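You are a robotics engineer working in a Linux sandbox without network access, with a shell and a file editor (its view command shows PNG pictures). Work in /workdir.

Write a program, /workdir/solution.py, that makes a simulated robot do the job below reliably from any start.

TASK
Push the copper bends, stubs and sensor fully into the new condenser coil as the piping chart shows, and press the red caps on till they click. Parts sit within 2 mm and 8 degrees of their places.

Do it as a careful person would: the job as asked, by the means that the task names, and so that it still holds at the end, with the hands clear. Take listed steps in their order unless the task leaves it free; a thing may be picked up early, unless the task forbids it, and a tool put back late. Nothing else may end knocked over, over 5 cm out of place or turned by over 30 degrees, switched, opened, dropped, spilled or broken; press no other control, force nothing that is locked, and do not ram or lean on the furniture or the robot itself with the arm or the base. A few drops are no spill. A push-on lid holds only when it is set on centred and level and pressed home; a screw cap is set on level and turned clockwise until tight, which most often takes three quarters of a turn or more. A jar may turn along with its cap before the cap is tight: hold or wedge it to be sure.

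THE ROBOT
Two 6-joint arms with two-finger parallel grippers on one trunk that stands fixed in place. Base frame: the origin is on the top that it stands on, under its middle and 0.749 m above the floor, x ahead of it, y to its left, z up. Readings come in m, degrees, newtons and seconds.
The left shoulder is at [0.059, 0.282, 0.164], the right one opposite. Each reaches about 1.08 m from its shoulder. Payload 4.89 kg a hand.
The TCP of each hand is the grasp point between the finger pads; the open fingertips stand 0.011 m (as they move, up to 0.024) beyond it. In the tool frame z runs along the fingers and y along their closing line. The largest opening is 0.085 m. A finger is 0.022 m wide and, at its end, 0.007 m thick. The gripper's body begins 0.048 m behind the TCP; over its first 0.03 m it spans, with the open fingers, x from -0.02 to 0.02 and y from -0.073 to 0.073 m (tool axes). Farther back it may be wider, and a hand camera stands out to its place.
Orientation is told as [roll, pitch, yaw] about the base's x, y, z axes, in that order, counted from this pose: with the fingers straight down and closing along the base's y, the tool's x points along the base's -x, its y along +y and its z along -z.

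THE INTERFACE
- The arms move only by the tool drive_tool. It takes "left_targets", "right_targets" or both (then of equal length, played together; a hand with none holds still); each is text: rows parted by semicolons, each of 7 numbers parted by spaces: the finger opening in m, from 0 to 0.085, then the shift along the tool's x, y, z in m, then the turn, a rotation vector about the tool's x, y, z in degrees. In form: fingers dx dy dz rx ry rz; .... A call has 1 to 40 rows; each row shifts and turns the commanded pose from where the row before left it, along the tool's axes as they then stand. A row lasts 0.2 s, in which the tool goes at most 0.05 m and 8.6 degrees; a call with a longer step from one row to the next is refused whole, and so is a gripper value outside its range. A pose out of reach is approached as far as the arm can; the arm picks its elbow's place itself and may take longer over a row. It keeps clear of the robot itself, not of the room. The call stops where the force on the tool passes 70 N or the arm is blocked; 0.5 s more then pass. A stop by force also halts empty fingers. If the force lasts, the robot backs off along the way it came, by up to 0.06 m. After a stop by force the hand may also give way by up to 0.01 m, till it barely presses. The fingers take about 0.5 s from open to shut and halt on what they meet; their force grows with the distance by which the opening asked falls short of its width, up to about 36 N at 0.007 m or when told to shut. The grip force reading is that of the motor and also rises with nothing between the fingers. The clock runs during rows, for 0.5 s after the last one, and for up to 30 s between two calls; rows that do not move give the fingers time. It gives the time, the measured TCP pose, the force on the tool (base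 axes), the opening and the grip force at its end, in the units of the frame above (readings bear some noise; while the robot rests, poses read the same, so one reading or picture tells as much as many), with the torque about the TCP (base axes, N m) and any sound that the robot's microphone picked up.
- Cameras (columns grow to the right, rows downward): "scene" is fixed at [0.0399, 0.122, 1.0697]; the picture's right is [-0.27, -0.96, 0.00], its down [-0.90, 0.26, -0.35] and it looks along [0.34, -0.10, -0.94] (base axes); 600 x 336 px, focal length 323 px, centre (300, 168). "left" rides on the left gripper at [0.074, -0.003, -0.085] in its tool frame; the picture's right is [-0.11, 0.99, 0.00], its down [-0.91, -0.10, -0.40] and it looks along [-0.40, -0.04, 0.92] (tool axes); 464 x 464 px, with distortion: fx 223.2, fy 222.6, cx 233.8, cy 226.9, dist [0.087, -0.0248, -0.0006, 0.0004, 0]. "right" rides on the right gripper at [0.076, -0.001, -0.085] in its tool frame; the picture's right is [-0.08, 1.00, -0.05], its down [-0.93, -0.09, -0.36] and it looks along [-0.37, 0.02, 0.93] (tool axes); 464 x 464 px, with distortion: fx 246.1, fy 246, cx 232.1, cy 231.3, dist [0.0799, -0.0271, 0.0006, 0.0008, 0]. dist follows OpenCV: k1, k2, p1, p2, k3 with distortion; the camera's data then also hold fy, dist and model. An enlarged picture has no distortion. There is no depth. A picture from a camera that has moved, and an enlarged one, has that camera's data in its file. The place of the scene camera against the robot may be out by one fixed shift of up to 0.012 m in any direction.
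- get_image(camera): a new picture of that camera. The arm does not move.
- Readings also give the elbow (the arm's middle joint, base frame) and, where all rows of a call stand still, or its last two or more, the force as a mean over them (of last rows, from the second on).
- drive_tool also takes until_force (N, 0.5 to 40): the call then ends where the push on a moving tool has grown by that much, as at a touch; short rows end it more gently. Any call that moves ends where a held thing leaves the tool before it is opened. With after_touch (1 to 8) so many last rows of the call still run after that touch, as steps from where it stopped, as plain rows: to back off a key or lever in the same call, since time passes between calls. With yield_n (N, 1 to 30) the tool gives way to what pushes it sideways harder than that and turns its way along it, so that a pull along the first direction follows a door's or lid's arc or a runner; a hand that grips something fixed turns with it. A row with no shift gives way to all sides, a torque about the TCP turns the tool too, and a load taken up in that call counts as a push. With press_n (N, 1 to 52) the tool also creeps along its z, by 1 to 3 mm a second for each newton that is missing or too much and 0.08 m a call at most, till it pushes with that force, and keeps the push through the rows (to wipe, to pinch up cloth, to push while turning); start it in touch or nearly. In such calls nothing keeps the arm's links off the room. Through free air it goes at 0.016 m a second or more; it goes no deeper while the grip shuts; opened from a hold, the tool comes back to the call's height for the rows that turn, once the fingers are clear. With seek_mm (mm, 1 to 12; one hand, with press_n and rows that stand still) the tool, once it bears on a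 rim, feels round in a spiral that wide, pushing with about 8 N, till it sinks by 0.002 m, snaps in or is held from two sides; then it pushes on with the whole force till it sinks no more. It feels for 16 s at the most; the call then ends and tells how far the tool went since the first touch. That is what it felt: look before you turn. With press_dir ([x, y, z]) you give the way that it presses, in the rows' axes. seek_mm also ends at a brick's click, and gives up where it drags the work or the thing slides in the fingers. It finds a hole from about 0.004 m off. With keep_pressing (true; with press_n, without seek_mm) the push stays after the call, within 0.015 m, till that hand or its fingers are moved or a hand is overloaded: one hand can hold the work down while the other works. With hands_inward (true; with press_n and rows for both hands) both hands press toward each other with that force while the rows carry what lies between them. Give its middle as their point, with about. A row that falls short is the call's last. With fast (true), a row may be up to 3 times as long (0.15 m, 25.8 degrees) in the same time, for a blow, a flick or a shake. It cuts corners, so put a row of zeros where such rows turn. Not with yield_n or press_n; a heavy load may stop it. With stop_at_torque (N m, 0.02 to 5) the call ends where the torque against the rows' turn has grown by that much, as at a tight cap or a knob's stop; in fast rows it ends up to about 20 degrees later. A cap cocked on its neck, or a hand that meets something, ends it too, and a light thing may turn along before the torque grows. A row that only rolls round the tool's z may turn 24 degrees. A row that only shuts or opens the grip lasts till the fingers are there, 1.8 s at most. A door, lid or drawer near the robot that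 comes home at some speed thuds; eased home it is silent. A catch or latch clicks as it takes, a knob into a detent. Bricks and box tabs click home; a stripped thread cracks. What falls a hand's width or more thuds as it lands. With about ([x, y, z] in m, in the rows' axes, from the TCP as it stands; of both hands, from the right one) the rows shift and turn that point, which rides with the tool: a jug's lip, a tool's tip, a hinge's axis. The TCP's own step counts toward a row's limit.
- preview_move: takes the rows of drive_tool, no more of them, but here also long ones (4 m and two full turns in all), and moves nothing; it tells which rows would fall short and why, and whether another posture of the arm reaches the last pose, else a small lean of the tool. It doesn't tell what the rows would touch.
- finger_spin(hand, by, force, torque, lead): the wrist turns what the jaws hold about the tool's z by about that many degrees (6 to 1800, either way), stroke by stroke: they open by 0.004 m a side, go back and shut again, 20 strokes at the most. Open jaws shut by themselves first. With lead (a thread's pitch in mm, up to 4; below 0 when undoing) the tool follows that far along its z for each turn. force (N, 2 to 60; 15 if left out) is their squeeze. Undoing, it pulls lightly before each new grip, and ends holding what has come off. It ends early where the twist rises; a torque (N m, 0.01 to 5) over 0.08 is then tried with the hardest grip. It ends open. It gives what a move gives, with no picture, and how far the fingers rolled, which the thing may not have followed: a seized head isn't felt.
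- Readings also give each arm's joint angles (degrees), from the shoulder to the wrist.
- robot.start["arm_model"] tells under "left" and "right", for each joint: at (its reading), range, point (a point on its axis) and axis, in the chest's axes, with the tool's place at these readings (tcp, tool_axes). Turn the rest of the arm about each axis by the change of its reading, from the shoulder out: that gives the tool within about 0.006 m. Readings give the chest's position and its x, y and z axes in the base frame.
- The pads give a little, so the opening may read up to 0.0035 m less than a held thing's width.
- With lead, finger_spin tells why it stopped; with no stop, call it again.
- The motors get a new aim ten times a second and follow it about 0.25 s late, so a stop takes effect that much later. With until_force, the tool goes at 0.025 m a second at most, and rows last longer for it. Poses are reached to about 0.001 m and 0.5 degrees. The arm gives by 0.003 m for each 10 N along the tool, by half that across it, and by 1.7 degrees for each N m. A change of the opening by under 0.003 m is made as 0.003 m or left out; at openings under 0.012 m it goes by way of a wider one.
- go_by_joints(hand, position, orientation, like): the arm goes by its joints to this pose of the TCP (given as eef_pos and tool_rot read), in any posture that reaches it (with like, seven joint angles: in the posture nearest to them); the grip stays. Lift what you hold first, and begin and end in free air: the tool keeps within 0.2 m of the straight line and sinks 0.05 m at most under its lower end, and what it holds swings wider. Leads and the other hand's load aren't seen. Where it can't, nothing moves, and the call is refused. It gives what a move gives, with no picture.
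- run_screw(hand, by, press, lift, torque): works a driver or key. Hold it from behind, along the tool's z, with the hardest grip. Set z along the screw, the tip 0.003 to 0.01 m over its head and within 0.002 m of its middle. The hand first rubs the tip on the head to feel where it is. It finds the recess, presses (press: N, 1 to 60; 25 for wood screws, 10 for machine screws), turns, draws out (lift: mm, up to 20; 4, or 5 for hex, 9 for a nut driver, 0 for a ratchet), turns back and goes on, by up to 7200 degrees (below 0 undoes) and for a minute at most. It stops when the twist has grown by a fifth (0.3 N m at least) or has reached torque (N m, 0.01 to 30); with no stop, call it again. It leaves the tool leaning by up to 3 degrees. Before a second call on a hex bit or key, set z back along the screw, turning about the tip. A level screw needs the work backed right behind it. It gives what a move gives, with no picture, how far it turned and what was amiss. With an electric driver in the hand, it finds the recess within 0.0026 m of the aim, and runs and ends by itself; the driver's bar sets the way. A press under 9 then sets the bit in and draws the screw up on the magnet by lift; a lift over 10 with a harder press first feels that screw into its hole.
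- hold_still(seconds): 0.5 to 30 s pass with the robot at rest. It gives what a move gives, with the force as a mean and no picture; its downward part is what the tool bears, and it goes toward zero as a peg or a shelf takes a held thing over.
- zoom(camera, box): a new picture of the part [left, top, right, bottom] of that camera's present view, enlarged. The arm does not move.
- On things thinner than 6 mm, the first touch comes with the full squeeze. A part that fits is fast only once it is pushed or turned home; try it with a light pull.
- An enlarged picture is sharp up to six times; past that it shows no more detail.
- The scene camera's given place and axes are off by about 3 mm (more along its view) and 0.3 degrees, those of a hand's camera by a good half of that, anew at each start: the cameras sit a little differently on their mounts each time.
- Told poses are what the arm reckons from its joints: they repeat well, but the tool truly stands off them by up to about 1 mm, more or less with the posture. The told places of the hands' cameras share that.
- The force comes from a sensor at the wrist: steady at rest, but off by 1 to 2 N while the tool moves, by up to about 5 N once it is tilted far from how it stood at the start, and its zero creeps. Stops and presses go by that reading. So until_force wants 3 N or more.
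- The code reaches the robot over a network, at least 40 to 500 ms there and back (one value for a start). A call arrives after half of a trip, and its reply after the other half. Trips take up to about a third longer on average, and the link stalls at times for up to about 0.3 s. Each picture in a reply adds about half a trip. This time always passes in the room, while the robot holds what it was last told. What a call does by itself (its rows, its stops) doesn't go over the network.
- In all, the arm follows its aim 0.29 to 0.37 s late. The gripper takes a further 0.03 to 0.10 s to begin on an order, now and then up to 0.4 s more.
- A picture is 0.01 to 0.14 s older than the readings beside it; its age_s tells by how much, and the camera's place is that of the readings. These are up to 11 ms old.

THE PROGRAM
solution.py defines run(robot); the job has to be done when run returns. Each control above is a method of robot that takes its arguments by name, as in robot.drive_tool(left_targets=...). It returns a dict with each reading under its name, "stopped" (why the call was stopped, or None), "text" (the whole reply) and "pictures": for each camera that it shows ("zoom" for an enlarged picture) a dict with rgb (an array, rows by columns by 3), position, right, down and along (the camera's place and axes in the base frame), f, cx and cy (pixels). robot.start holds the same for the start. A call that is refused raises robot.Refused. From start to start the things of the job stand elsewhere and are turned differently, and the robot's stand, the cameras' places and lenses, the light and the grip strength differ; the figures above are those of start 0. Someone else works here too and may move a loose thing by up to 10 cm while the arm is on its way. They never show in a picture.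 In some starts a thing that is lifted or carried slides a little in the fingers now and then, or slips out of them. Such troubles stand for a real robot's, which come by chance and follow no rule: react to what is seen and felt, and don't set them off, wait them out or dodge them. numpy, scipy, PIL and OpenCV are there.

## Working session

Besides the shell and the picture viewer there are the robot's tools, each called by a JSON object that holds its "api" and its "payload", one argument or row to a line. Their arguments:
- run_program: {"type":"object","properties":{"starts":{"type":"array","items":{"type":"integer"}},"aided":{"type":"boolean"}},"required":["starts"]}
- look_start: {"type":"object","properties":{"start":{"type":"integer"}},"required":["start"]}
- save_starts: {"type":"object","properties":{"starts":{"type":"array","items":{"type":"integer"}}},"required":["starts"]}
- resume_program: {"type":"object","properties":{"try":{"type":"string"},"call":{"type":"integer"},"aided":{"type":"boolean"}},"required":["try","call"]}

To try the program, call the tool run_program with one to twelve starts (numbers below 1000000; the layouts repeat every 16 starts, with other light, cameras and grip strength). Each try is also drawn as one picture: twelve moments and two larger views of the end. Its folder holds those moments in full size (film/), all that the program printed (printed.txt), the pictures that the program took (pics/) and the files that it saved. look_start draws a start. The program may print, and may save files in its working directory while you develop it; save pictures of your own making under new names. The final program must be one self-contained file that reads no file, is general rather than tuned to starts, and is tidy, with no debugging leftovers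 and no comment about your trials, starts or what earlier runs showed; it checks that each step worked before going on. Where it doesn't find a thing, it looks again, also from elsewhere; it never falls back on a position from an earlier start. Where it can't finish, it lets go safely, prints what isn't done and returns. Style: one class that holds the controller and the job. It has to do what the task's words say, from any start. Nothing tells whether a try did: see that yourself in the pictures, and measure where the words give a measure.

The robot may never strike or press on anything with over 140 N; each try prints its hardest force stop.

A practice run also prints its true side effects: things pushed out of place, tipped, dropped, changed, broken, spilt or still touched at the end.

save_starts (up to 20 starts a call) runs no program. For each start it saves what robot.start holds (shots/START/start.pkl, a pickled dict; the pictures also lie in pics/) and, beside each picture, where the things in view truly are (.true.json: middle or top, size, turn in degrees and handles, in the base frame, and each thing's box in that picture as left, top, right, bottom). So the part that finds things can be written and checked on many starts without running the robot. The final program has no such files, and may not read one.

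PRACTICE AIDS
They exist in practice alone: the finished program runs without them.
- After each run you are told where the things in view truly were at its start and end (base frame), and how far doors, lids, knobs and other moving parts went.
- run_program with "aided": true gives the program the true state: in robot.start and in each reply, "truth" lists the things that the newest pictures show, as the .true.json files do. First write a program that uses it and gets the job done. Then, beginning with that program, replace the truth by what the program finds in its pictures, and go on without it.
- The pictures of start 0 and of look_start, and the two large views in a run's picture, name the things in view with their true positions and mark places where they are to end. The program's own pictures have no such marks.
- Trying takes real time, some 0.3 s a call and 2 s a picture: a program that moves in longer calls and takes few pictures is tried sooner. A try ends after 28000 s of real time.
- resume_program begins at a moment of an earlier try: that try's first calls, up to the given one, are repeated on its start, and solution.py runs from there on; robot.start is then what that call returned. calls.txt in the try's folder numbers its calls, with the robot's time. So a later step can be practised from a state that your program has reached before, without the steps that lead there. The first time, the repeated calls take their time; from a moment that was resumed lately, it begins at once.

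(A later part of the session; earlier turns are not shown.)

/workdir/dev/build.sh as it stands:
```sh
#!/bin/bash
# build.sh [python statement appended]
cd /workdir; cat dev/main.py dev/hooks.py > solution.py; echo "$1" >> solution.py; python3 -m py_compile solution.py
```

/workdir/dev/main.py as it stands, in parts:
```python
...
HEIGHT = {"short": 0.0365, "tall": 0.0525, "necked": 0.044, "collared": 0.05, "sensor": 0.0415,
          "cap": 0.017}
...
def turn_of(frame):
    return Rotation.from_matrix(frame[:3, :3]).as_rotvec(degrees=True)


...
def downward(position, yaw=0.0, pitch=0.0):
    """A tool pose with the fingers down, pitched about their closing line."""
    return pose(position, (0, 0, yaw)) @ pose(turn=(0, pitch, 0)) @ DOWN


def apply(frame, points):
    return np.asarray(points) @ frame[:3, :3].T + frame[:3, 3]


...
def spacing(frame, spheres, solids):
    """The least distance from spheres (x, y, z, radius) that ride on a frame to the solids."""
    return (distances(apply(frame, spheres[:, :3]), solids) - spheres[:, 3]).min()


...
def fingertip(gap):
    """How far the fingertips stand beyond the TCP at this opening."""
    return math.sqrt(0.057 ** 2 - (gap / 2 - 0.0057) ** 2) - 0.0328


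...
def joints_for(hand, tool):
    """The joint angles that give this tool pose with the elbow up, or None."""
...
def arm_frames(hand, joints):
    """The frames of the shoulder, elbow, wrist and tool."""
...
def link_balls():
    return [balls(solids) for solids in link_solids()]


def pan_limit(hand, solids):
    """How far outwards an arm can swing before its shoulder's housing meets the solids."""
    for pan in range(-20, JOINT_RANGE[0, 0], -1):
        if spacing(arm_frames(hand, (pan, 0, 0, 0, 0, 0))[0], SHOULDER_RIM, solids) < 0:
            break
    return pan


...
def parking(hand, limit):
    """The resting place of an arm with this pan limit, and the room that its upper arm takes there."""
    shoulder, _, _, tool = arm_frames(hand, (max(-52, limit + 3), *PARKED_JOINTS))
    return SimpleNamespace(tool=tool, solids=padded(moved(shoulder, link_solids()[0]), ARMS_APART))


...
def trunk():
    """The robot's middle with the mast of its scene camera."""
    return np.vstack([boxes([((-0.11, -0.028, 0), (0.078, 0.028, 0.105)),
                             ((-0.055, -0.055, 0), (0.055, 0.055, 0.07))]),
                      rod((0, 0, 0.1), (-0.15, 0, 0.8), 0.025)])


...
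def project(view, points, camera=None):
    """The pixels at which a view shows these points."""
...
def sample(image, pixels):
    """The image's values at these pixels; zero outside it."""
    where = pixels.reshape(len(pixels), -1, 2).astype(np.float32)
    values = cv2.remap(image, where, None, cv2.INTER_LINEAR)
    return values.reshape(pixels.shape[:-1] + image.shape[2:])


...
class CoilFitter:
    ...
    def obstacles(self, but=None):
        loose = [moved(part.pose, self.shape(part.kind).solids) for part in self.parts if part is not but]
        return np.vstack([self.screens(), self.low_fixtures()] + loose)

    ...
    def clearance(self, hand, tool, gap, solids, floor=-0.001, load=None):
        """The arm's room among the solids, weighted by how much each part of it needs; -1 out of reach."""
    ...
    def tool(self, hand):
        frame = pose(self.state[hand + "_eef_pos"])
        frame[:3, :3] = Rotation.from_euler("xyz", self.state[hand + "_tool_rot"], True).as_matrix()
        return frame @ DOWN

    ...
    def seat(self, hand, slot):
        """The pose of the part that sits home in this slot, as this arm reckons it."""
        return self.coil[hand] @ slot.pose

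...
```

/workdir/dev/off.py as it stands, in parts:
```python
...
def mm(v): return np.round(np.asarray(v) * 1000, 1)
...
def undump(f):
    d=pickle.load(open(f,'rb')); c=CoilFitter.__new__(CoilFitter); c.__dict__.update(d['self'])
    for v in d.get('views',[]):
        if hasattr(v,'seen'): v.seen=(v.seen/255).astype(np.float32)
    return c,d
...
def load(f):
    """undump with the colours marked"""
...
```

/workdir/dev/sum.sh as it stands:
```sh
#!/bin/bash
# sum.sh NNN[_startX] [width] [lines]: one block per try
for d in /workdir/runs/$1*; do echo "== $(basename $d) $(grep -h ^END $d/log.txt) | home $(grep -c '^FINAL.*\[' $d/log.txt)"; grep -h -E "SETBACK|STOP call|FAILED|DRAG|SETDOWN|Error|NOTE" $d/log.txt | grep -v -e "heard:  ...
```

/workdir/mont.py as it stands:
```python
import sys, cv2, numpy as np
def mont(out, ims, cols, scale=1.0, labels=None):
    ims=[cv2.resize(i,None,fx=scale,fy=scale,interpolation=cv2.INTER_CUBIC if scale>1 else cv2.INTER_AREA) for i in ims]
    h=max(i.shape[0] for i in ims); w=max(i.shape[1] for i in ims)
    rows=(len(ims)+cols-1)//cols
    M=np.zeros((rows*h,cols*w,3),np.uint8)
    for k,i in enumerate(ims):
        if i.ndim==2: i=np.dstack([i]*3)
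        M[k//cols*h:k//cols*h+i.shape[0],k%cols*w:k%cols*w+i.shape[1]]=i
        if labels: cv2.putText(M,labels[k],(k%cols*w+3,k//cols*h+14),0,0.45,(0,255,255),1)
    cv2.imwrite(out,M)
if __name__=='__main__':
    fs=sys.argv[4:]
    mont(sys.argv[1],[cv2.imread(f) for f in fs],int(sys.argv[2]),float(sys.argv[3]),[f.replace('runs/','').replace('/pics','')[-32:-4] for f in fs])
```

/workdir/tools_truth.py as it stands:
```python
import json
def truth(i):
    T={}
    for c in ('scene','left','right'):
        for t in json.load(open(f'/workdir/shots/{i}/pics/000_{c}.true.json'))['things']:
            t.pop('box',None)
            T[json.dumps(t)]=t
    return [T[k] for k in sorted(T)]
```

```bash
cd /workdir && ls runs/016_start25 | grep -v pkl; ls runs/016_start25/film | head -40 | tr '\n' ' '; ls runs | tail -15; cat runs/016_start25/printed.txt | head -20
```

```text
calls.txt
film
film.png
log.txt
pics
printed.txt
solution.py
00_0s.png 01_51s.png 02_103s.png 03_167s.png 04_277s.png 05_430s.png 06_666s.png 07_866s.png 08_1076s.png 09_1256s.png 10_1551s.png 11_1848s.png 014_start26
014_start27
014_start31
015_start14
015_start16
015_start20
015_start21
015_start26
015_start27
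016_start19
016_start21
016_start24
016_start25
016_start28
016_start29
All parts are pressed home.
```

```bash
cd /workdir/dev && cp main.py main_v6.py && sed -i 's/except RuntimeError as e:\r\?$/except (RuntimeError, ValueError, cv2.error) as e:/' hooks.py && grep -n "as e:" hooks.py && ./build.sh "MAXT=3000; MAXSET=20"
```

```text
110:        except (RuntimeError, ValueError, cv2.error) as e:
```

{"api": "run_program", "payload": {
  "starts": [30,32,33,34,35,36,37,38,39,42,43,45],
  "aided": true
}}

```text
start 30: the program ran to its end; ended at 1883 s after 807 calls; force stops 1, the hardest at 70 N; side effects: none; picture: runs/017_start30/film.png
truly, at the start (base frame, m): short return bend middle [0.387, 0.22, 0.016], turned 128.0 degrees; short return bend middle [0.115, 0.06, 0.016], turned 5.0 degrees; short return bend middle [0.423, 0.039, 0.016], turned 126.0 degrees; short return bend middle [0.358, -0.019, 0.016], turned -120.0 degrees; short return bend middle [0.398, -0.407, 0.016], turned -80.0 degrees; short return bend middle [0.443, -0.557, 0.016], turned -91.0 degrees; short return bend middle [0.384, -0.093, 0.016], turned 124.0 degrees; short return bend middle [0.289, -0.584, 0.016], turned 19.0 degrees; tall crossover bend middle [0.261, 0.145, 0.032], turned -87.0 degrees; necked liquid stub middle [0.395, 0.109, 0.019], turned -167.0 degrees; collared gas stub middle [0.131, -0.037, 0.022], turned -107.0 degrees; tall crossover bend middle [0.296, -0.464, 0.032], turned -87.0 degrees; necked liquid stub middle [0.329, -0.344, 0.019], turned -6.0 degrees; red dust cap middle [0.335, -0.124, 0.005], turned -26.0 degrees; red dust cap middle [0.341, -0.183, 0.005], turned 14.0 degrees; piping chart middle [0.521, -0.203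, 0.126], turned -85.0 degrees
truly, at the end (base frame, m): short return bend middle [0.224, 0.01, 0.103], turned 153.0 degrees; short return bend middle [0.213, -0.029, 0.103], turned -87.0 degrees; short return bend middle [0.229, -0.083, 0.103], turned 153.0 degrees; short return bend middle [0.256, -0.294, 0.103], turned 93.0 degrees; short return bend middle [0.236, -0.193, 0.103], turned 33.0 degrees; short return bend middle [0.239, -0.24, 0.103], turned 153.0 degrees; short return bend middle [0.232, -0.131, 0.103], turned -147.0 degrees; short return bend middle [0.289, -0.584, 0.016], turned 19.0 degrees; tall crossover bend middle [0.23, -0.083, 0.111], turned 63.0 degrees; necked liquid stub middle [0.247, -0.153, 0.106], turned 136.0 degrees; collared gas stub middle [0.229, -0.296, 0.109], turned -53.0 degrees; tall crossover bend middle [0.239, -0.24, 0.111], turned 63.0 degrees; necked liquid stub middle [0.221, -0.17, 0.106], turned -52.0 degrees; blue coil sensor middle [0.192, -0.165, 0.091], turned 128.0 degrees; red dust cap middle [0.229, -0.296, 0.131], turned -81.0 degrees; red dust cap middle [0.24, -0.028, 0.131], turned 61.0 degrees
Not done: short bend at front 12-back 12

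start 32: the program ran to its end; ended at 1244 s after 657 calls; force stops 1, the hardest at 70 N; side effects: none; picture: runs/017_start32/film.png
truly, at the start (base frame, m): short return bend middle [0.48, 0.374, 0.01], turned -121.0 degrees; short return bend middle [0.541, 0.283, 0.01], turned 82.0 degrees; short return bend middle [0.208, 0.332, 0.01], turned 121.0 degrees; short return bend middle [0.413, 0.41, 0.01], turned 75.0 degrees; short return bend middle [0.439, -0.16, 0.01], turned -117.0 degrees; short return bend middle [0.436, -0.428, 0.01], turned -75.0 degrees; short return bend middle [0.198, -0.427, 0.01], turned 73.0 degrees; short return bend middle [0.482, -0.335, 0.01], turned 116.0 degrees; tall crossover bend middle [0.374, 0.302, 0.026], turned -93.0 degrees; collared gas stub middle [0.444, 0.158, 0.017], turned -113.0 degrees; tall crossover bend middle [0.353, -0.319, 0.026], turned -92.0 degrees; necked liquid stub middle [0.366, -0.396, 0.014], turned -8.0 degrees; collared gas stub middle [0.343, -0.43, 0.017], turned -91.0 degrees; blue coil sensor middle [0.379, 0.061, 0.012], turned 63.0 degrees; red dust cap middle [0.239, -0.09, 0.0], turned -61.0 degrees; red dust cap middle [0.446, -0.279, 0.0], turned 8.0 degrees
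truly, at the end (base frame, m): short return bend middle [0.325, 0.158, 0.096], turned 148.0 degrees; short return bend middle [0.31, 0.12, 0.096], turned 88.0 degrees; short return bend middle [0.322, 0.065, 0.096], turned 148.0 degrees; short return bend middle [0.32, 0.019, 0.096], turned 28.0 degrees; short return bend middle [0.313, -0.183, 0.096], turned 148.0 degrees; short return bend middle [0.328, -0.145, 0.096], turned 88.0 degrees; short return bend middle [0.317, -0.09, 0.096], turned 148.0 degrees; short return bend middle [0.318, -0.044, 0.096], turned -152.0 degrees; tall crossover bend middle [0.322, 0.065, 0.105], turned -122.0 degrees; necked liquid stub middle [0.333, -0.005, 0.1], turned -75.0 degrees; collared gas stub middle [0.337, 0.119, 0.103], turned -119.0 degrees; tall crossover bend middle [0.317, -0.09, 0.105], turned -122.0 degrees; necked liquid stub middle [0.306, -0.02, 0.1], turned -58.0 degrees; collared gas stub middle [0.301, -0.144, 0.103], turned -36.0 degrees; blue coil sensor middle [0.277, -0.011, 0.085], turned 28.0 degrees; red dust cap middle [0.301, -0.144, 0.124], turned -69.0 degrees
All parts are pressed home.

start 33: the program ran to its end; ended at 994 s after 577 calls; force stops 0; side effects: none; picture: runs/017_start33/film.png
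truly, at the start (base frame, m): short return bend middle [0.618, 0.343, 0.018], turned -126.0 degrees; short return bend middle [0.228, 0.119, 0.018], turned -139.0 degrees; short return bend middle [0.313, 0.387, 0.018], turned -147.0 degrees; short return bend middle [0.214, 0.259, 0.018], turned 117.0 degrees; short return bend middle [0.291, -0.227, 0.018], turned 114.0 degrees; short return bend middle [0.443, -0.431, 0.018], turned -47.0 degrees; short return bend middle [0.584, -0.284, 0.018], turned 115.0 degrees; short return bend middle [0.658, -0.35, 0.018], turned 78.0 degrees; tall crossover bend middle [0.38, 0.276, 0.033], turned -85.0 degrees; necked liquid stub middle [0.431, 0.052, 0.021], turned 1.0 degrees; collared gas stub middle [0.545, 0.274, 0.024], turned 130.0 degrees; tall crossover bend middle [0.431, -0.332, 0.033], turned -85.0 degrees; necked liquid stub middle [0.617, -0.374, 0.021], turned -52.0 degrees; collared gas stub middle [0.464, -0.055, 0.024], turned -107.0 degrees; red dust cap middle [0.296, -0.116, 0.008], turned 91.0 degrees; red dust cap middle [0.457, 0.083, 0.008], turned -62.0 degrees
truly, at the end (base frame, m): short return bend middle [0.356, 0.043, 0.101], turned 155.0 degrees; short return bend middle [0.36, -0.002, 0.101], turned -145.0 degrees; short return bend middle [0.349, 0.132, 0.101], turned 155.0 degrees; short return bend middle [0.339, 0.094, 0.101], turned 95.0 degrees; short return bend middle [0.376, -0.195, 0.101], turned 155.0 degrees; short return bend middle [0.386, -0.157, 0.101], turned -85.0 degrees; short return bend middle [0.365, -0.062, 0.101], turned -145.0 degrees; short return bend middle [0.369, -0.106, 0.101], turned -25.0 degrees; tall crossover bend middle [0.356, 0.043, 0.109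], turned 65.0 degrees; necked liquid stub middle [0.375, -0.023, 0.104], turned 98.0 degrees; collared gas stub middle [0.365, 0.096, 0.107], turned 152.0 degrees; tall crossover bend middle [0.369, -0.106, 0.109], turned 65.0 degrees; necked liquid stub middle [0.35, -0.04, 0.104], turned -81.0 degrees; collared gas stub middle [0.36, -0.159, 0.107], turned 163.0 degrees; blue coil sensor middle [0.323, -0.036, 0.09], turned 56.0 degrees; red dust cap middle [0.36, -0.159, 0.128], turned 96.0 degrees
All parts are pressed home.

start 34: the program ran to its end; ended at 968 s after 573 calls; force stops 0; side effects: none; picture: runs/017_start34/film.png
truly, at the start (base frame, m): short return bend middle [0.223, 0.166, 0.015], turned 36.0 degrees; short return bend middle [0.361, 0.354, 0.015], turned -13.0 degrees; short return bend middle [0.409, 0.16, 0.015], turned -44.0 degrees; short return bend middle [0.412, 0.014, 0.019], turned -141.0 degrees; short return bend middle [0.276, 0.025, 0.015], turned 100.0 degrees; short return bend middle [0.592, -0.289, 0.015], turned -74.0 degrees; short return bend middle [0.432, -0.421, 0.015], turned -49.0 degrees; short return bend middle [0.505, -0.163, 0.015], turned 136.0 degrees; tall crossover bend middle [0.384, 0.274, 0.03], turned -87.0 degrees; necked liquid stub middle [0.466, 0.382, 0.018], turned -95.0 degrees; collared gas stub middle [0.467, -0.071, 0.021], turned 51.0 degrees; tall crossover bend middle [0.414, -0.335, 0.03], turned -87.0 degrees; necked liquid stub middle [0.515, -0.045, 0.018], turned -103.0 degrees; collared gas stub middle [0.514, -0.284, 0.021], turned 109.0 degrees; red dust cap middle [0.28, 0.369, 0.005], turned -121.0 degrees; red dust cap middle [0.252, -0.309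, 0.005], turned -125.0 degrees
truly, at the end (base frame, m): short return bend middle [0.336, 0.097, 0.1], turned -87.0 degrees; short return bend middle [0.347, 0.135, 0.1], turned -27.0 degrees; short return bend middle [0.351, 0.044, 0.1], turned -27.0 degrees; short return bend middle [0.357, -0.063, 0.1], turned -147.0 degrees; short return bend middle [0.354, -0.002, 0.1], turned -147.0 degrees; short return bend middle [0.359, -0.109, 0.1], turned -27.0 degrees; short return bend middle [0.375, -0.162, 0.1], turned -87.0 degrees; short return bend middle [0.364, -0.2, 0.1], turned 153.0 degrees; tall crossover bend middle [0.352, 0.044, 0.108], turned 63.0 degrees; necked liquid stub middle [0.368, -0.024, 0.103], turned -149.0 degrees; collared gas stub middle [0.362, 0.098, 0.106], turned 55.0 degrees; tall crossover bend middle [0.359, -0.109, 0.108], turned 63.0 degrees; necked liquid stub middle [0.342, -0.041, 0.103], turned -132.0 degrees; collared gas stub middle [0.349, -0.163, 0.106], turned 96.0 degrees; blue coil sensor middle [0.314, -0.035, 0.088], turned 148.0 degrees; red dust cap middle [0.362, 0.098, 0.127], turned -117.0 degrees
All parts are pressed home.

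start 35: the program ran to its end; ended at 1606 s after 790 calls; force stops 0; side effects: none; picture: runs/017_start35/film.png
truly, at the start (base frame, m): short return bend middle [0.457, 0.25, 0.012], turned -68.0 degrees; short return bend middle [0.247, -0.002, 0.012], turned -75.0 degrees; short return bend middle [0.429, -0.023, 0.012], turned -111.0 degrees; short return bend middle [0.563, 0.105, 0.012], turned -26.0 degrees; short return bend middle [0.238, -0.089, 0.012], turned -62.0 degrees; short return bend middle [0.424, -0.199, 0.012], turned -122.0 degrees; short return bend middle [0.441, -0.297, 0.012], turned -159.0 degrees; short return bend middle [0.562, -0.503, 0.012], turned -155.0 degrees; tall crossover bend middle [0.403, 0.141, 0.029], turned -95.0 degrees; necked liquid stub middle [0.32, 0.241, 0.016], turned 140.0 degrees; collared gas stub middle [0.44, -0.127, 0.019], turned -156.0 degrees; tall crossover bend middle [0.351, -0.466, 0.029], turned -95.0 degrees; necked liquid stub middle [0.201, -0.256, 0.016], turned 70.0 degrees; collared gas stub middle [0.238, -0.299, 0.019], turned -110.0 degrees; blue coil sensor middle [0.496, -0.092, 0.014], turned -180.0 degrees; red dust cap middle [0.504, 0.046, 0.002], turned -63.0 degrees
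truly, at the end (base frame, m): short return bend middle [0.347, 0.014, 0.1], turned -35.0 degrees; short return bend middle [0.331, -0.024, 0.1], turned -95.0 degrees; short return bend middle [0.336, -0.128, 0.1], turned -155.0 degrees; short return bend middle [0.318, -0.331, 0.1], turned -35.0 degrees; short return bend middle [0.33, -0.19, 0.1], turned 25.0 degrees; short return bend middle [0.326, -0.237, 0.1], turned 145.0 degrees; short return bend middle [0.335, -0.293, 0.1], turned -95.0 degrees; short return bend middle [0.34, -0.08, 0.1], turned -35.0 degrees; tall crossover bend middle [0.34, -0.08, 0.108], turned -125.0 degrees; necked liquid stub middle [0.347, -0.152, 0.104], turned 164.0 degrees; collared gas stub middle [0.358, -0.027, 0.106], turned -164.0 degrees; tall crossover bend middle [0.326, -0.237, 0.108], turned -125.0 degrees; necked liquid stub middle [0.319, -0.165, 0.104], turned 20.0 degrees; collared gas stub middle [0.308, -0.291, 0.106], turned -130.0 degrees; blue coil sensor middle [0.291, -0.156, 0.088], turned 174.0 degrees; red dust cap middle [0.308, -0.291, 0.128], turned -70.0 degrees
All parts are pressed home.

start 36: the program ran to its end; ended at 1289 s after 659 calls; force stops 1, the hardest at 70 N; side effects: none; picture: runs/017_start36/film.png
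truly, at the start (base frame, m): short return bend middle [0.34, 0.39, 0.012], turned 124.0 degrees; short return bend middle [0.217, 0.176, -0.001], turned 99.0 degrees; short return bend middle [0.221, 0.237, 0.012], turned -62.0 degrees; short return bend middle [0.395, 0.061, 0.012], turned -9.0 degrees; short return bend middle [0.409, -0.035, 0.012], turned 88.0 degrees; short return bend middle [0.399, -0.414, 0.012], turned -131.0 degrees; short return bend middle [0.357, -0.024, 0.012], turned -75.0 degrees; short return bend middle [0.139, -0.291, 0.012], turned -130.0 degrees; tall crossover bend middle [0.355, 0.285, 0.027], turned -95.0 degrees; collared gas stub middle [0.445, 0.127, 0.018], turned -36.0 degrees; tall crossover bend middle [0.304, -0.323, 0.027], turned -95.0 degrees; collared gas stub middle [0.187, -0.049, 0.018], turned -29.0 degrees; blue coil sensor middle [0.359, -0.135, 0.014], turned -81.0 degrees; red dust cap middle [0.359, -0.172, 0.002], turned -64.0 degrees; red dust cap middle [0.45, -0.245, 0.002], turned -27.0 degrees; piping chart middle [0.564, 0.0, 0.124], turned -99.0 degrees
truly, at the end (base frame, m): short return bend middle [0.301, 0.149, 0.095], turned 145.0 degrees; short return bend middle [0.28, -0.09, 0.095], turned -35.0 degrees; short return bend middle [0.293, 0.059, 0.095], turned -35.0 degrees; short return bend middle [0.285, 0.113, 0.095], turned 85.0 degrees; short return bend middle [0.284, -0.045, 0.095], turned 25.0 degrees; short return bend middle [0.273, -0.18, 0.095], turned 145.0 degrees; short return bend middle [0.289, 0.015, 0.095], turned -155.0 degrees; short return bend middle [0.289, -0.144, 0.095], turned -95.0 degrees; tall crossover bend middle [0.293, 0.06, 0.103], turned -125.0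 degrees; necked liquid stub middle [0.3, -0.009, 0.098], turned 142.0 degrees; collared gas stub middle [0.311, 0.111, 0.101], turned 52.0 degrees; tall crossover bend middle [0.28, -0.09, 0.103], turned -125.0 degrees; necked liquid stub middle [0.273, -0.022, 0.098], turned -163.0 degrees; collared gas stub middle [0.263, -0.141, 0.101], turned 9.0 degrees; blue coil sensor middle [0.246, -0.012, 0.084], turned -131.0 degrees; red dust cap middle [0.311, 0.111, 0.122], turned -109.0 degrees
All parts are pressed home.

start 37: the program ran to its end; ended at 1376 s after 634 calls; force stops 0; side effects: none; picture: runs/017_start37/film.png
truly, at the start (base frame, m): short return bend middle [0.461, 0.008, 0.019], turned -64.0 degrees; short return bend middle [0.358, 0.323, 0.019], turned -152.0 degrees; short return bend middle [0.188, -0.043, 0.019], turned 149.0 degrees; short return bend middle [0.45, -0.103, 0.019], turned 99.0 degrees; short return bend middle [0.406, -0.178, 0.019], turned -131.0 degrees; short return bend middle [0.46, -0.357, 0.019], turned -128.0 degrees; short return bend middle [0.222, -0.145, 0.006], turned -69.0 degrees; short return bend middle [0.178, -0.323, 0.019], turned 78.0 degrees; tall crossover bend middle [0.37, 0.217, 0.035], turned -92.0 degrees; necked liquid stub middle [0.239, 0.282, 0.022], turned 9.0 degrees; collared gas stub middle [0.276, 0.072, 0.033], turned 10.0 degrees; tall crossover bend middle [0.341, -0.387, 0.035], turned -94.0 degrees; necked liquid stub middle [0.216, -0.219, 0.022], turned 82.0 degrees; collared gas stub middle [0.289, -0.527, 0.025], turned 110.0 degrees; red dust cap middle [0.252, -0.033, 0.009], turned 0.0 degrees; red dust cap middle [0.259, -0.314, 0.009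], turned 152.0 degrees
truly, at the end (base frame, m): short return bend middle [0.319, 0.073, 0.105], turned -33.0 degrees; short return bend middle [0.304, 0.035, 0.105], turned -93.0 degrees; short return bend middle [0.302, -0.269, 0.105], turned 147.0 degrees; short return bend middle [0.312, -0.067, 0.105], turned -153.0 degrees; short return bend middle [0.307, -0.176, 0.105], turned 147.0 degrees; short return bend middle [0.318, -0.231, 0.105], turned -93.0 degrees; short return bend middle [0.315, -0.02, 0.105], turned -33.0 degrees; short return bend middle [0.309, -0.129, 0.105], turned 27.0 degrees; tall crossover bend middle [0.315, -0.02, 0.114], turned -123.0 degrees; necked liquid stub middle [0.325, -0.091, 0.109], turned -54.0 degrees; collared gas stub middle [0.331, 0.034, 0.112], turned 16.0 degrees; tall crossover bend middle [0.307, -0.176, 0.114], turned -123.0 degrees; necked liquid stub middle [0.297, -0.105, 0.109], turned 106.0 degrees; collared gas stub middle [0.291, -0.23, 0.112], turned 109.0 degrees; blue coil sensor middle [0.269, -0.097, 0.094], turned 26.0 degrees; red dust cap middle [0.291, -0.23, 0.133], turned 30.0 degrees
All parts are pressed home.

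start 38: the program ran to its end; ended at 1072 s after 580 calls; force stops 0; side effects: none; picture: runs/017_start38/film.png
truly, at the start (base frame, m): short return bend middle [0.233, 0.184, 0.011], turned -9.0 degrees; short return bend middle [0.392, 0.04, 0.016], turned 5.0 degrees; short return bend middle [0.467, 0.147, 0.011], turned -46.0 degrees; short return bend middle [0.372, 0.373, 0.011], turned -131.0 degrees; short return bend middle [0.42, -0.464, 0.011], turned -21.0 degrees; tall crossover bend middle [0.402, 0.258, 0.027], turned -97.0 degrees; necked liquid stub middle [0.581, 0.222, 0.015], turned -174.0 degrees; collared gas stub middle [0.511, 0.304, 0.018], turned -23.0 degrees; collared gas stub middle [0.4, -0.185, 0.018], turned -5.0 degrees; blue coil sensor middle [0.438, 0.0, 0.013], turned 82.0 degrees; red dust cap middle [0.259, 0.144, 0.002], turned -154.0 degrees; red dust cap middle [0.475, 0.008, 0.002], turned -128.0 degrees; piping chart middle [0.577, -0.081, 0.119], turned -97.0 degrees; black test plug middle [0.425, 0.494, 0.0], turned 140.0 degrees; red test plug middle [0.363, 0.47, 0.0], turned 60.0 degrees
truly, at the end (base frame, m): short return bend middle [0.325, 0.09, 0.096], turned 83.0 degrees; short return bend middle [0.327, -0.009, 0.096], turned 23.0 degrees; short return bend middle [0.332, 0.036, 0.096], turned -37.0 degrees; short return bend middle [0.343, 0.127, 0.096], turned 143.0 degrees; short return bend middle [0.319, -0.07, 0.096], turned -157.0 degrees; short return bend middle [0.303, -0.205, 0.096], turned 143.0 degrees; short return bend middle [0.314, -0.114, 0.096], turned -37.0 degrees; short return bend middle [0.321, -0.169, 0.096], turned 83.0 degrees; tall crossover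 bend middle [0.332, 0.036, 0.104], turned -127.0 degrees; necked liquid stub middle [0.337, -0.033, 0.099], turned 122.0 degrees; collared gas stub middle [0.351, 0.087, 0.102], turned 54.0 degrees; tall crossover bend middle [0.314, -0.115, 0.104], turned -127.0 degrees; necked liquid stub middle [0.309, -0.045, 0.099], turned -23.0 degrees; collared gas stub middle [0.295, -0.166, 0.102], turned -11.0 degrees; blue coil sensor middle [0.283, -0.035, 0.085], turned 70.0 degrees; red dust cap middle [0.351, 0.087, 0.123], turned -158.0 degrees
All parts are pressed home.

start 39: the program ran to its end; ended at 1321 s after 618 calls; force stops 0; side effects: none; picture: runs/017_start39/film.png
truly, at the start (base frame, m): short return bend middle [0.306, 0.325, 0.016], turned 92.0 degrees; short return bend middle [0.554, 0.252, 0.016], turned -22.0 degrees; short return bend middle [0.246, 0.168, 0.016], turned 103.0 degrees; short return bend middle [0.25, -0.021, 0.016], turned 36.0 degrees; short return bend middle [0.409, -0.196, 0.004], turned -47.0 degrees; short return bend middle [0.419, -0.298, 0.016], turned -13.0 degrees; short return bend middle [0.499, -0.454, 0.016], turned 145.0 degrees; tall crossover bend middle [0.403, 0.209, 0.031], turned -94.0 degrees; necked liquid stub middle [0.454, 0.071, 0.019], turned -156.0 degrees; collared gas stub middle [0.248, 0.041, 0.022], turned -107.0 degrees; tall crossover bend middle [0.364, -0.4, 0.031], turned -94.0 degrees; blue coil sensor middle [0.43, -0.013, 0.018], turned 110.0 degrees; red dust cap middle [0.484, 0.116, 0.006], turned -25.0 degrees; red dust cap middle [0.208, -0.158, 0.006], turned 126.0 degrees; piping chart middle [0.604, -0.179, 0.123], turned -99.0 degrees;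 black test plug middle [0.44, 0.358, 0.004], turned 93.0 degrees
truly, at the end (base frame, m): short return bend middle [0.351, 0.071, 0.099], turned 146.0 degrees; short return bend middle [0.336, 0.035, 0.099], turned 86.0 degrees; short return bend middle [0.345, -0.018, 0.099], turned 146.0 degrees; short return bend middle [0.33, -0.257, 0.099], turned -34.0 degrees; short return bend middle [0.336, -0.167, 0.099], turned -34.0 degrees; short return bend middle [0.343, -0.063, 0.099], turned -154.0 degrees; short return bend middle [0.338, -0.122, 0.099], turned 26.0 degrees; short return bend middle [0.345, -0.22, 0.099], turned -94.0 degrees; tall crossover bend middle [0.345, -0.018, 0.107], turned -124.0 degrees; necked liquid stub middle [0.354, -0.086, 0.102], turned -133.0 degrees; collared gas stub middle [0.319, -0.219, 0.105], turned -17.0 degrees; tall crossover bend middle [0.336, -0.168, 0.107], turned -124.0 degrees; necked liquid stub middle [0.327, -0.099, 0.102], turned 6.0 degrees; blue coil sensor middle [0.3, -0.091, 0.088], turned 166.0 degrees; red dust cap middle [0.362, 0.033, 0.126], turned -17.0 degrees; red dust cap middle [0.319, -0.219, 0.126], turned 118.0 degrees
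All parts are pressed home.

start 42: the program ran to its end; ended at 1098 s after 609 calls; force stops 1, the hardest at 70 N; side effects: none; picture: runs/017_start42/film.png
truly, at the start (base frame, m): short return bend middle [0.451, 0.279, 0.014], turned 93.0 degrees; short return bend middle [0.508, 0.159, 0.014], turned -53.0 degrees; short return bend middle [0.351, 0.272, 0.014], turned -65.0 degrees; short return bend middle [0.422, -0.036, 0.014], turned -13.0 degrees; short return bend middle [0.228, -0.192, 0.014], turned -154.0 degrees; short return bend middle [0.455, -0.209, 0.014], turned -118.0 degrees; short return bend middle [0.384, -0.295, 0.001], turned 84.0 degrees; short return bend middle [0.175, -0.539, 0.014], turned -141.0 degrees; tall crossover bend middle [0.394, 0.162, 0.03], turned -94.0 degrees; collared gas stub middle [0.465, 0.03, 0.02], turned -80.0 degrees; tall crossover bend middle [0.348, -0.453, 0.03], turned -94.0 degrees; necked liquid stub middle [0.427, -0.281, 0.017], turned 42.0 degrees; collared gas stub middle [0.319, -0.572, 0.02], turned 23.0 degrees; blue coil sensor middle [0.225, -0.042, 0.016], turned 146.0 degrees; red dust cap middle [0.221, -0.271, 0.004], turned 121.0 degrees; red dust cap middle [0.443, -0.14, 0.004], turned -54.0 degrees
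truly, at the end (base frame, m): short return bend middle [0.332, -0.069, 0.099], turned 146.0 degrees; short return bend middle [0.323, -0.014, 0.099], turned 86.0 degrees; short return bend middle [0.339, 0.023, 0.099], turned -34.0 degrees; short return bend middle [0.314, -0.314, 0.099], turned -34.0 degrees; short return bend middle [0.324, -0.176, 0.099], turned -154.0 degrees; short return bend middle [0.33, -0.277, 0.099], turned -94.0 degrees; short return bend middle [0.328, -0.115, 0.099], turned -154.0 degrees; short return bend middle [0.32, -0.222, 0.099], turned -34.0 degrees; tall crossover bend middle [0.332, -0.069, 0.107], turned -124.0 degrees; necked liquid stub middle [0.34, -0.139, 0.103], turned -94.0 degrees; collared gas stub middle [0.303, -0.274, 0.106], turned -83.0 degrees; tall crossover bend middle [0.321, -0.222, 0.107], turned -124.0 degrees; necked liquid stub middle [0.313, -0.152, 0.103], turned -12.0 degrees; collared gas stub middle [0.349, -0.016, 0.106], turned 15.0 degrees; blue coil sensor middle [0.285, -0.143, 0.088], turned 140.0 degrees; red dust cap middle [0.303, -0.274, 0.127], turned -90.0 degrees
All parts are pressed home.

start 43: the program ran to its end; ended at 980 s after 563 calls; force stops 0; side effects: none; picture: runs/017_start43/film.png
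truly, at the start (base frame, m): short return bend middle [0.342, 0.142, 0.012], turned -9.0 degrees; short return bend middle [0.248, 0.151, 0.012], turned 155.0 degrees; short return bend middle [0.525, 0.02, 0.012], turned -163.0 degrees; short return bend middle [0.405, -0.197, 0.012], turned -6.0 degrees; short return bend middle [0.28, -0.729, 0.012], turned 39.0 degrees; short return bend middle [0.455, -0.404, 0.012], turned -104.0 degrees; short return bend middle [0.211, -0.334, 0.012], turned 104.0 degrees; short return bend middle [0.32, -0.507, 0.012], turned 155.0 degrees; tall crossover bend middle [0.383, 0.017, 0.028], turned -96.0 degrees; necked liquid stub middle [0.437, -0.101, 0.015], turned -61.0 degrees; collared gas stub middle [0.396, -0.245, 0.018], turned -148.0 degrees; tall crossover bend middle [0.324, -0.59, 0.028], turned -96.0 degrees; necked liquid stub middle [0.168, -0.672, 0.015], turned -171.0 degrees; collared gas stub middle [0.464, -0.578, 0.018], turned -30.0 degrees; blue coil sensor middle [0.386, -0.353, 0.014], turned -62.0 degrees; red dust cap middle [0.236, -0.148, 0.002], turned -50.0 degrees
truly, at the end (base frame, m): short return bend middle [0.326, -0.111, 0.099], turned -36.0 degrees; short return bend middle [0.308, -0.149, 0.099], turned -96.0 degrees; short return bend middle [0.292, -0.454, 0.099], turned 145.0 degrees; short return bend middle [0.312, -0.251, 0.099], turned 24.0 degrees; short return bend middle [0.317, -0.204, 0.099], turned -36.0 degrees; short return bend middle [0.31, -0.416, 0.099], turned -96.0 degrees; short return bend middle [0.306, -0.314, 0.099], turned 24.0 degrees; short return bend middle [0.301, -0.36, 0.099], turned 144.0 degrees; tall crossover bend middle [0.317, -0.205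, 0.107], turned -126.0 degrees; necked liquid stub middle [0.295, -0.289, 0.102], turned -40.0 degrees; collared gas stub middle [0.336, -0.151, 0.105], turned 163.0 degrees; tall crossover bend middle [0.301, -0.361, 0.107], turned -126.0 degrees; necked liquid stub middle [0.323, -0.276, 0.102], turned -174.0 degrees; collared gas stub middle [0.283, -0.414, 0.105], turned -35.0 degrees; blue coil sensor middle [0.267, -0.279, 0.087], turned -115.0 degrees; red dust cap middle [0.336, -0.151, 0.127], turned -84.0 degrees
Not done: short bend at front 12-back 12

start 45: the program ran to its end; ended at 1105 s after 599 calls; force stops 0; side effects: none; picture: runs/017_start45/film.png
truly, at the start (base frame, m): short return bend middle [0.391, 0.364, 0.011], turned 37.0 degrees; short return bend middle [0.555, 0.224, 0.011], turned 68.0 degrees; short return bend middle [0.247, 0.111, -0.002], turned 92.0 degrees; short return bend middle [0.418, -0.03, 0.011], turned -42.0 degrees; short return bend middle [0.429, -0.099, 0.011], turned -66.0 degrees; short return bend middle [0.354, -0.474, 0.011], turned -9.0 degrees; short return bend middle [0.206, -0.314, 0.011], turned 21.0 degrees; short return bend middle [0.226, -0.136, 0.011], turned -30.0 degrees; tall crossover bend middle [0.355, 0.246, 0.027], turned -88.0 degrees; necked liquid stub middle [0.244, 0.048, 0.014], turned -8.0 degrees; collared gas stub middle [0.522, 0.335, 0.017], turned 112.0 degrees; tall crossover bend middle [0.375, -0.364, 0.027], turned -88.0 degrees; necked liquid stub middle [0.419, -0.186, 0.014], turned -90.0 degrees; collared gas stub middle [0.54, -0.457, 0.017], turned -67.0 degrees; blue coil sensor middle [0.406, -0.157, 0.013], turned 74.0 degrees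; red dust cap middle [0.43, 0.105, 0.001], turned -154.0 degrees
truly, at the end (base frame, m): short return bend middle [0.318, 0.017, 0.097], turned -28.0 degrees; short return bend middle [0.315, 0.11, 0.097], turned -28.0 degrees; short return bend middle [0.304, 0.071, 0.097], turned -88.0 degrees; short return bend middle [0.326, -0.23, 0.097], turned -28.0 degrees; short return bend middle [0.32, -0.03, 0.097], turned 32.0 degrees; short return bend middle [0.338, -0.192, 0.097], turned -88.0 degrees; short return bend middle [0.323, -0.138, 0.097], turned 152.0 degrees; short return bend middle [0.322, -0.092, 0.097], turned 32.0 degrees; tall crossover bend middle [0.319, 0.017, 0.105], turned 62.0 degrees; necked liquid stub middle [0.334, -0.052, 0.1], turned 15.0 degrees; collared gas stub middle [0.33, 0.071, 0.103], turned 69.0 degrees; tall crossover bend middle [0.323, -0.138, 0.105], turned 62.0 degrees; necked liquid stub middle [0.308, -0.069, 0.1], turned -99.0 degrees; collared gas stub middle [0.312, -0.192, 0.103], turned -68.0 degrees; blue coil sensor middle [0.279, -0.062, 0.085], turned 31.0 degrees; red dust cap middle [0.33, 0.071, 0.124], turned -121.0 degrees
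All parts are pressed home.
```

```bash
cd /workdir/dev && ./sum.sh 017 150 14
```

```text
== 017_start30 END 16 calls 800 pics 234 t 1870.0 real 1798 cpu 281 | home 16
 STOP call 240 stopped in row 8 (right hand): the force on the tool passed its limit at 70 N (the readings are from after the stop); the commanded pos
what looked like a sensor is none on a closer look call 362 [examine]
what looked like a cap is none on a closer look call 376 [examine]
the left hand was held up call 455 [examine, travel, park, go]
what looked like a necked stub is none on a closer look call 519 [examine]
what looked like a sensor is none on a closer look call 694 [examine]
what looked like a cap is none on a closer look call 702 [examine]
what looked like a cap is none on a closer look call 721 [examine]
== 017_start32 END 17 calls 650 pics 139 t 1233.9 real 1233 cpu 81 | home 17
 INSERT FAILED
 STOP call 111 stopped in row 2 (left hand): the force on the tool passed its limit at 70 N (the readings are from after the stop); the commanded pose
 NOTE call 360 [the right tool went since the first touch: [-0.0022, 0.0017, -0.011]]
 NOTE call 391 [the right tool went since the first touch: [0.0, -0.0028, -0.0089]]
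 STOP call 417 stopped in row 9 (left hand): the held thing left the tool; the commanded pose is now the measured one
the necked stub has slipped call 417 [measure_held, measure_held, travel, go, follow, <genexpr>, drive, check_grip]
 SETDOWN [ 173.1 -189.9 -3. ] lying call 488
 NOTE call 608 [the right tool went since the first touch: [-0.0002, 0.0014, -0.0005]]
== 017_start33 END 17 calls 570 pics 114 t 984.2 real 1019 cpu 54 | home 17
== 017_start34 END 17 calls 566 pics 114 t 958.4 real 999 cpu 51 | home 17
== 017_start35 END 17 calls 783 pics 195 t 1594.0 real 1557 cpu 185 | home 16
 STOP call 150 stopped in row 4 (right hand): the held thing left the tool; the commanded pose is now the measured one
the short bend has slipped call 150 [measure_held, measure_held, travel, go, follow, <genexpr>, drive, check_grip]
 STOP call 298 stopped in row 5 (right hand): the held thing left the tool; the commanded pose is now the measured one
the short bend has slipped call 298 [pick, pick, go, follow, <genexpr>, drive, check_grip]
 SETDOWN [208.7 32.3 -6.9] upright call 341
 SETDOWN [ 518.9 -575.8 -6.9] upright call 391
 STOP call 436 stopped in row 12 (right hand): the held thing left the tool; the commanded pose is now the measured one
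the tall bend has slipped call 436 [measure_held, measure_held, travel, go, follow, <genexpr>, drive, check_grip]
what looked like a necked stub is none on a closer look call 613 [examine]
what looked like a necked stub is none on a closer look call 620 [examine]
what looked like a necked stub is none on a closer look call 627 [examine]
 NOTE call 675 [the left tool went since the first touch: [0.0029, 0.0051, -0.0086]]
== 017_start36 END 17 calls 652 pics 146 t 1279.1 real 1303 cpu 121 | home 17
 STOP call 127 stopped in row 5 (left hand): the force on the tool passed its limit at 70 N (the readings are from after the stop); the commanded pose
the left hand was held up call 218 [pick, pick, travel, park, go]
 SETDOWN [174.7 115.9 -0.9] lying call 266
 SETDOWN [157.1 115.9 -6.7] upright call 287
what looked like a short bend is none on a closer look call 325 [examine]
the short bend is gone on a closer look call 333 [examine]
== 017_start37 END 17 calls 627 pics 135 t 1364.4 real 1371 cpu 152 | home 17
 SETDOWN [ 410.3 -257.3 5. ] lying call 263
 SETDOWN [ 510.3 -508.9 -1.1] upright call 284
what looked like a necked stub is none on a closer look call 496 [examine]
what looked like a necked stub is none on a closer look call 503 [examine]
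what looked like a necked stub is none on a closer look call 510 [examine]
== 017_start38 END 17 calls 573 pics 115 t 1061.5 real 1071 cpu 51 | home 17
the left hand was held up call 195 [examine, travel, park, go]
 NOTE call 385 [the left tool went since the first touch: [-0.0017, 0.0022, -0.0087]]
== 017_start39 END 17 calls 611 pics 127 t 1307.8 real 1277 cpu 89 | home 17
 SETDOWN [202.1 102.8 3.5] lying call 286
 SETDOWN [579.1 171.3 -2.3] upright call 311
== 017_start42 END 17 calls 602 pics 126 t 1087.9 real 1097 cpu 93 | home 16
 SETDOWN [ 524.5 -422.7 0.9] lying call 260
 SETDOWN [ 524.5 -440.8 -5. ] upright call 281
 STOP call 340 stopped in row 3 (left hand): the force on the tool passed its limit at 70 N (the readings are from after the stop); the commanded pose
== 017_start43 END 16 calls 556 pics 115 t 969.6 real 1008 cpu 54 | home 17
the right hand has no room there call 103 [press_home, press_home, easiest]
the right hand has no room there call 104 [press_home, press_home, easiest]
the left hand has no room there call 104 [press_home, press_home, easiest]
the right hand has no room there call 104 [press_home, press_home, easiest]
the right hand has no room there call 498 [press_home, press_home, easiest]
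the left hand has no room there call 499 [press_home, press_home, easiest]
the right hand has no room there call 499 [press_home, press_home, easiest]
== 017_start45 END 17 calls 592 pics 123 t 1095.2 real 1071 cpu 77 | home 16
 SETDOWN [175.2 114.4 -8.1] upright call 264
what looked like a necked stub is none on a closer look call 472 [examine]
```

```bash
cd /workdir/dev && grep MISSING ../runs/017*/log.txt; python3 - <<'E'
from off import *
for s,n in ((30,455),(36,218),(38,195)):
  for f in sorted(glob.glob(f'../runs/017_start{s}/*_setback.pkl')):
    c,d=undump(f)
    if d['call']==n:
        g=parking('left',c.pan_limit['left']).tool; m=inv(g)@c.tool('left')
        print(s,c.pan_limit,mm(m[:3,3]),turn_of(m),c.state['left_joint angles'],c.state['left_wrist_force'],c.state['stopped'],joints_for('left',g))
        print(c.state['text'][:100])
c,d=undump(sorted(glob.glob(f'../runs/017_start43/*_setback.pkl'))[0])
sl=[x for x in c.slots if x.filled][0]; print(sl.label,c.pan_limit)
hand='right'; top = apply(c.seat(hand, sl), (0, 0, HEIGHT[sl.kind] * c.scale + fingertip(0))); yaw = turn_of(c.seat(hand, sl))[2]; S=c.obstacles()
for t in range(0,360,15):
    o=[]
    for h in (.013,.004):
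        tl=downward(top+[0,0,h],yaw+t); q=joints_for(hand,tl)
        if q is not None: o+=[np.round(q),mm(c.clearance(hand,tl,0,S)),mm(spacing(arm_frames(hand,q)[0],link_balls()[0],trunk()))]
    print(t,*o)
E
```

```text
../runs/017_start30/log.txt:FINAL short front 12-back 12 MISSING
../runs/017_start35/log.txt:FINAL cap back 2 MISSING
../runs/017_start42/log.txt:FINAL cap back 2 MISSING
../runs/017_start45/log.txt:FINAL cap front 11 MISSING
30 {'left': -129, 'right': -33} [-4.7  0.4 -1.7] [-0.1    -0.0003  0.4   ] [-51.2, -21.6, 0.0, 101.6, 80.1, 90.0, -81.6] [0.4, -0.5, 0.0] None [-52. -22. 102.  80.  90. -82.]
t: 1033.9
left_eef_pos: [0.3711, 0.593, 0.3858]
left_tool_rot: [0.1, 0.0, -30.4]
left_wrist_force: [
36 {'left': -129, 'right': -129} [-3.1  2.2  2.4] [ 0.1001 -0.0999  0.1001] [-51.6, -21.5, 0.0, 102.0, 80.4, 89.9, -81.7] [1.1, -0.2, 0.1] None [-52. -22. 102.  80.  90. -82.]
t: 383.3
left_eef_pos: [0.3706, 0.5954, 0.3817]
left_tool_rot: [-0.1, -0.1, -30.1]
left_wrist_force:
38 {'left': -129, 'right': -129} [-3.2  0.9 -2.5] [-0.3    -0.0013  0.5   ] [-51.4, -21.8, 0.0, 101.6, 80.1, 90.1, -81.9] [0.5, 0.3, -0.3] None [-52. -22. 102.  80.  90. -82.]
t: 348.2
left_eef_pos: [0.37, 0.5942, 0.3866]
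left_tool_rot: [0.3, 0.0, -30.5]
left_wrist_force: [0.
front 12-back 12 {'left': -129, 'right': -75}
0 [-43. -43. 145. 102.  90.  -7.] 7.1 19.1 [-43. -43. 146. 103.  90.  -7.] 5.1 21.4
15 [-43. -43. 145. 102.  90. -22.] 7.1 19.1 [-43. -43. 146. 103.  90. -22.] 5.1 21.4
30 [-43. -43. 145. 102.  90. -37.] 7.1 19.1 [-43. -43. 146. 103.  90. -37.] 5.1 21.4
45 [-43. -43. 145. 102.  90. -52.] 7.1 19.1 [-43. -43. 146. 103.  90. -52.] 5.1 21.4
60 [-43. -43. 145. 102.  90. -67.] 7.1 19.1 [-43. -43. 146. 103.  90. -67.] 5.1 21.4
75 [-43. -43. 145. 102.  90. -82.] 7.1 19.1 [-43. -43. 146. 103.  90. -82.] 5.1 21.4
90 [-43. -43. 145. 102.  90. -97.] 7.1 19.1 [-43. -43. 146. 103.  90. -97.] 5.1 21.4
105 [ -43.  -43.  145.  102.   90. -112.] 7.1 19.1 [ -43.  -43.  146.  103.   90. -112.] 5.1 21.4
120 [ -43.  -43.  145.  102.   90. -127.] 7.1 19.1 [ -43.  -43.  146.  103.   90. -127.] 5.1 21.4
135 [ -43.  -43.  145.  102.   90. -142.] 7.1 19.1 [ -43.  -43.  146.  103.   90. -142.] 5.1 21.4
150 [ -43.  -43.  145.  102.   90. -157.] 7.1 19.1 [ -43.  -43.  146.  103.   90. -157.] 5.1 21.4
165
180
195 [-43. -43. 145. 102.  90. 158.] 7.1 19.1 [-43. -43. 146. 103.  90. 158.] 5.1 21.4
210 [-43. -43. 145. 102.  90. 143.] 7.1 19.1 [-43. -43. 146. 103.  90. 143.] 5.1 21.4
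225 [-43. -43. 145. 102.  90. 128.] 7.1 19.1 [-43. -43. 146. 103.  90. 128.] 5.1 21.4
240 [-43. -43. 145. 102.  90. 113.] 7.1 19.1 [-43. -43. 146. 103.  90. 113.] 5.1 21.4
255 [-43. -43. 145. 102.  90.  98.] 7.1 19.1 [-43. -43. 146. 103.  90.  98.] 5.1 21.4
270 [-43. -43. 145. 102.  90.  83.] 7.1 19.1 [-43. -43. 146. 103.  90.  83.] 5.1 21.4
285 [-43. -43. 145. 102.  90.  68.] 7.1 19.1 [-43. -43. 146. 103.  90.  68.] 5.1 21.4
300 [-43. -43. 145. 102.  90.  53.] 7.1 19.1 [-43. -43. 146. 103.  90.  53.] 5.1 21.4
315 [-43. -43. 145. 102.  90.  38.] 7.1 19.1 [-43. -43. 146. 103.  90.  38.] 5.1 21.4
330 [-43. -43. 145. 102.  90.  23.] 7.1 19.1 [-43. -43. 146. 103.  90.  23.] 5.1 21.4
345 [-43. -43. 145. 102.  90.   8.] 7.1 19.1 [-43. -43. 146. 103.  90.   8.] 5.1 21.4
```

```bash
cd /workdir/dev && awk '/^survey 7/,/^HANDLE/' ../runs/017_start30/log.txt | cut -c1-100; awk '/^survey 7/,/^HANDLE/' ../runs/015_start14/log.txt | grep short| cut -c1-100; python3 - <<'E'
from off import *
f=sorted(glob.glob('../runs/017_start30/*_survey.pkl'))[0]; c,d=load(f)
p=np.array([[.289,-.584,.016]]); ims=[]
print(c.work[:3,3],turn_of(c.work))
for v in d['views']:
    px=project(v,p); print(mm(v.camera[:3,3]),px,sample(v.seen,px),sample(v.warm,px))
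    if (px>-20).all() and (px<480).all():
        im=v.rgb[...,::-1].copy(); im[v.seen<.5]//=2; cv2.circle(im,tuple(px[0].astype(int).tolist()),20,(0,255,0),1); ims.append(im)
mont('/workdir/pics/a.png',ims,4)
E
```

```text
survey 7 call 73 cpu 15.9
    S 0.83 short at [115.8  59.3  15.6] tilt 0.0 ERR [ 0.8 -0.7 -0.4] truetilt 0 dyaw -5.0
    S 0.79 collared at [131.  -38.1  22.4] tilt 0.0 ERR [-0.  -1.1  0.4] truetilt 0
    S 0.53 cap at [120.8 274.2  22.3] tilt 90.0
    S 0.41 cap at [153.9 362.6   5.8] tilt 0.0
    S 0.60 sensor at [218.7 417.7  18.1] tilt 0.0
    S 0.63 necked at [ 280.8 -212.9   35.4] tilt 180.0
    S 0.81 tall at [ 297.  -464.3   31.7] tilt 0.0 ERR [ 1.  -0.3 -0.3] truetilt 0 dyaw -3.0
    S 0.67 tall at [260.8 145.1  27.7] tilt 0.0 ERR [-0.2  0.1 -4.3] truetilt 0 dyaw -3.0
    S 0.48 sensor at [285.9  37.4  18.1] tilt 0.0 ERR [ 0.9 -1.6  0.1] truetilt 0
    S 0.77 necked at [ 330.5 -343.7   19.4] tilt 0.0 ERR [1.5 0.3 0.4] truetilt 0
    S 0.82 cap at [ 335.3 -124.2    9.8] tilt 0.0 ERR [ 0.3 -0.2  4.8] truetilt 0
    S 0.81 cap at [ 341.1 -183.2    9.8] tilt 180.0
    S 0.86 short at [359.2 -19.   15.6] tilt 0.0 ERR [ 1.2  0.  -0.4] truetilt 0 dyaw 0.0
    S 0.83 short at [ 398.7 -407.3   15.6] tilt 0.0 ERR [ 0.7 -0.3 -0.4] truetilt 0 dyaw 5.0
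    S 0.84 short at [384.9 -93.5  15.6] tilt 0.0 ERR [ 0.9 -0.5 -0.4] truetilt 0 dyaw -4.0
    S 0.77 short at [386.5 220.   15.6] tilt 0.0 ERR [-0.5  0.  -0.4] truetilt 0 dyaw 7.0
    S 0.78 necked at [396.4 108.5  19.4] tilt 0.0 ERR [ 1.4 -0.5  0.4] truetilt 0
    S 0.85 short at [ 443.8 -557.2   15.6] tilt 0.0 ERR [ 0.8 -0.2 -0.4] truetilt 0 dyaw 1.0
    S 0.85 short at [424.   38.5  15.6] tilt 0.0 ERR [ 1.  -0.5 -0.4] truetilt 0 dyaw -6.0
    S 0.26 necked at [105.6 283.3  27.4] tilt 0.0
    S 0.31 cap at [149.7 388.7  13.8] tilt 0.0
HANDLE short [386.5 220.   15.6] call 73 t 132.6 cpu 19
    S 0.78 short at [115.8  60.6  14.6] tilt 0.0 ERR [ 0.8  0.6 -1.4] truetilt 0 dyaw -5.0
    S 0.69 short at [ 289.2 -584.7   14.6] tilt 0.0 ERR [ 0.2 -0.7 -1.4] truetilt 0 dyaw -4.0
    S 0.74 short at [358.7 -18.7  14.6] tilt 0.0 ERR [ 0.7 -0.7 -1.4] truetilt 0 dyaw 0.0
    S 0.67 short at [ 398.5 -407.    14.6] tilt 0.0 ERR [ 0.5 -0.  -1.4] truetilt 0 dyaw 4.0
    S 0.74 short at [385.  -93.7  14.6] tilt 0.0 ERR [ 1.  -0.7 -1.4] truetilt 0 dyaw -4.0
    S 0.72 short at [386.6 220.8  14.6] tilt 0.0 ERR [ 0.6  0.8 -1.4] truetilt 0 dyaw 7.0
    S 0.70 short at [ 443.5 -557.4   14.6] tilt 0.0 ERR [ 0.5 -0.4 -1.4] truetilt 0 dyaw 1.0
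    S 0.73 short at [423.4  39.2  14.6] tilt 0.0 ERR [ 0.4 -0.8 -1.4] truetilt 0 dyaw -6.0
HANDLE short [386.6 220.8  14.6] call 74 t 112.7 cpu 19
[ 0.2343 -0.1624 -0.0028] [0.     0.     3.3063]
[149.7 -77.4 411. ] [[-110.3056  155.7664]] [0.] [0.]
[349.9 -67.1 410.4] [[-246.1839  -32.5062]] [0.] [0.]
[338.5 122.  410.4] [[-441.074   -46.0148]] [0.] [0.]
[138.9 111.  410.9] [[-263.5859  149.0601]] [0.] [0.]
[128.9 290.1 411.5] [[-404.5156  145.607 ]] [0.] [0.]
[328.4 302.2 410.8] [[-639.8991  -56.4927]] [0.] [0.]
[ 156.3 -248.8  411.7] [[ 24.8546 211.698 ]] [1.] [0.]
[ 356.8 -238.1  411. ] [[-26.9839  63.355 ]] [0.] [0.]
[ 368.3 -427.4  412.6] [[119.5041  60.8198]] [1.] [1.]
[ 260.1 -434.4  422.7] [[141.2698 186.1406]] [1.] [1.]
```

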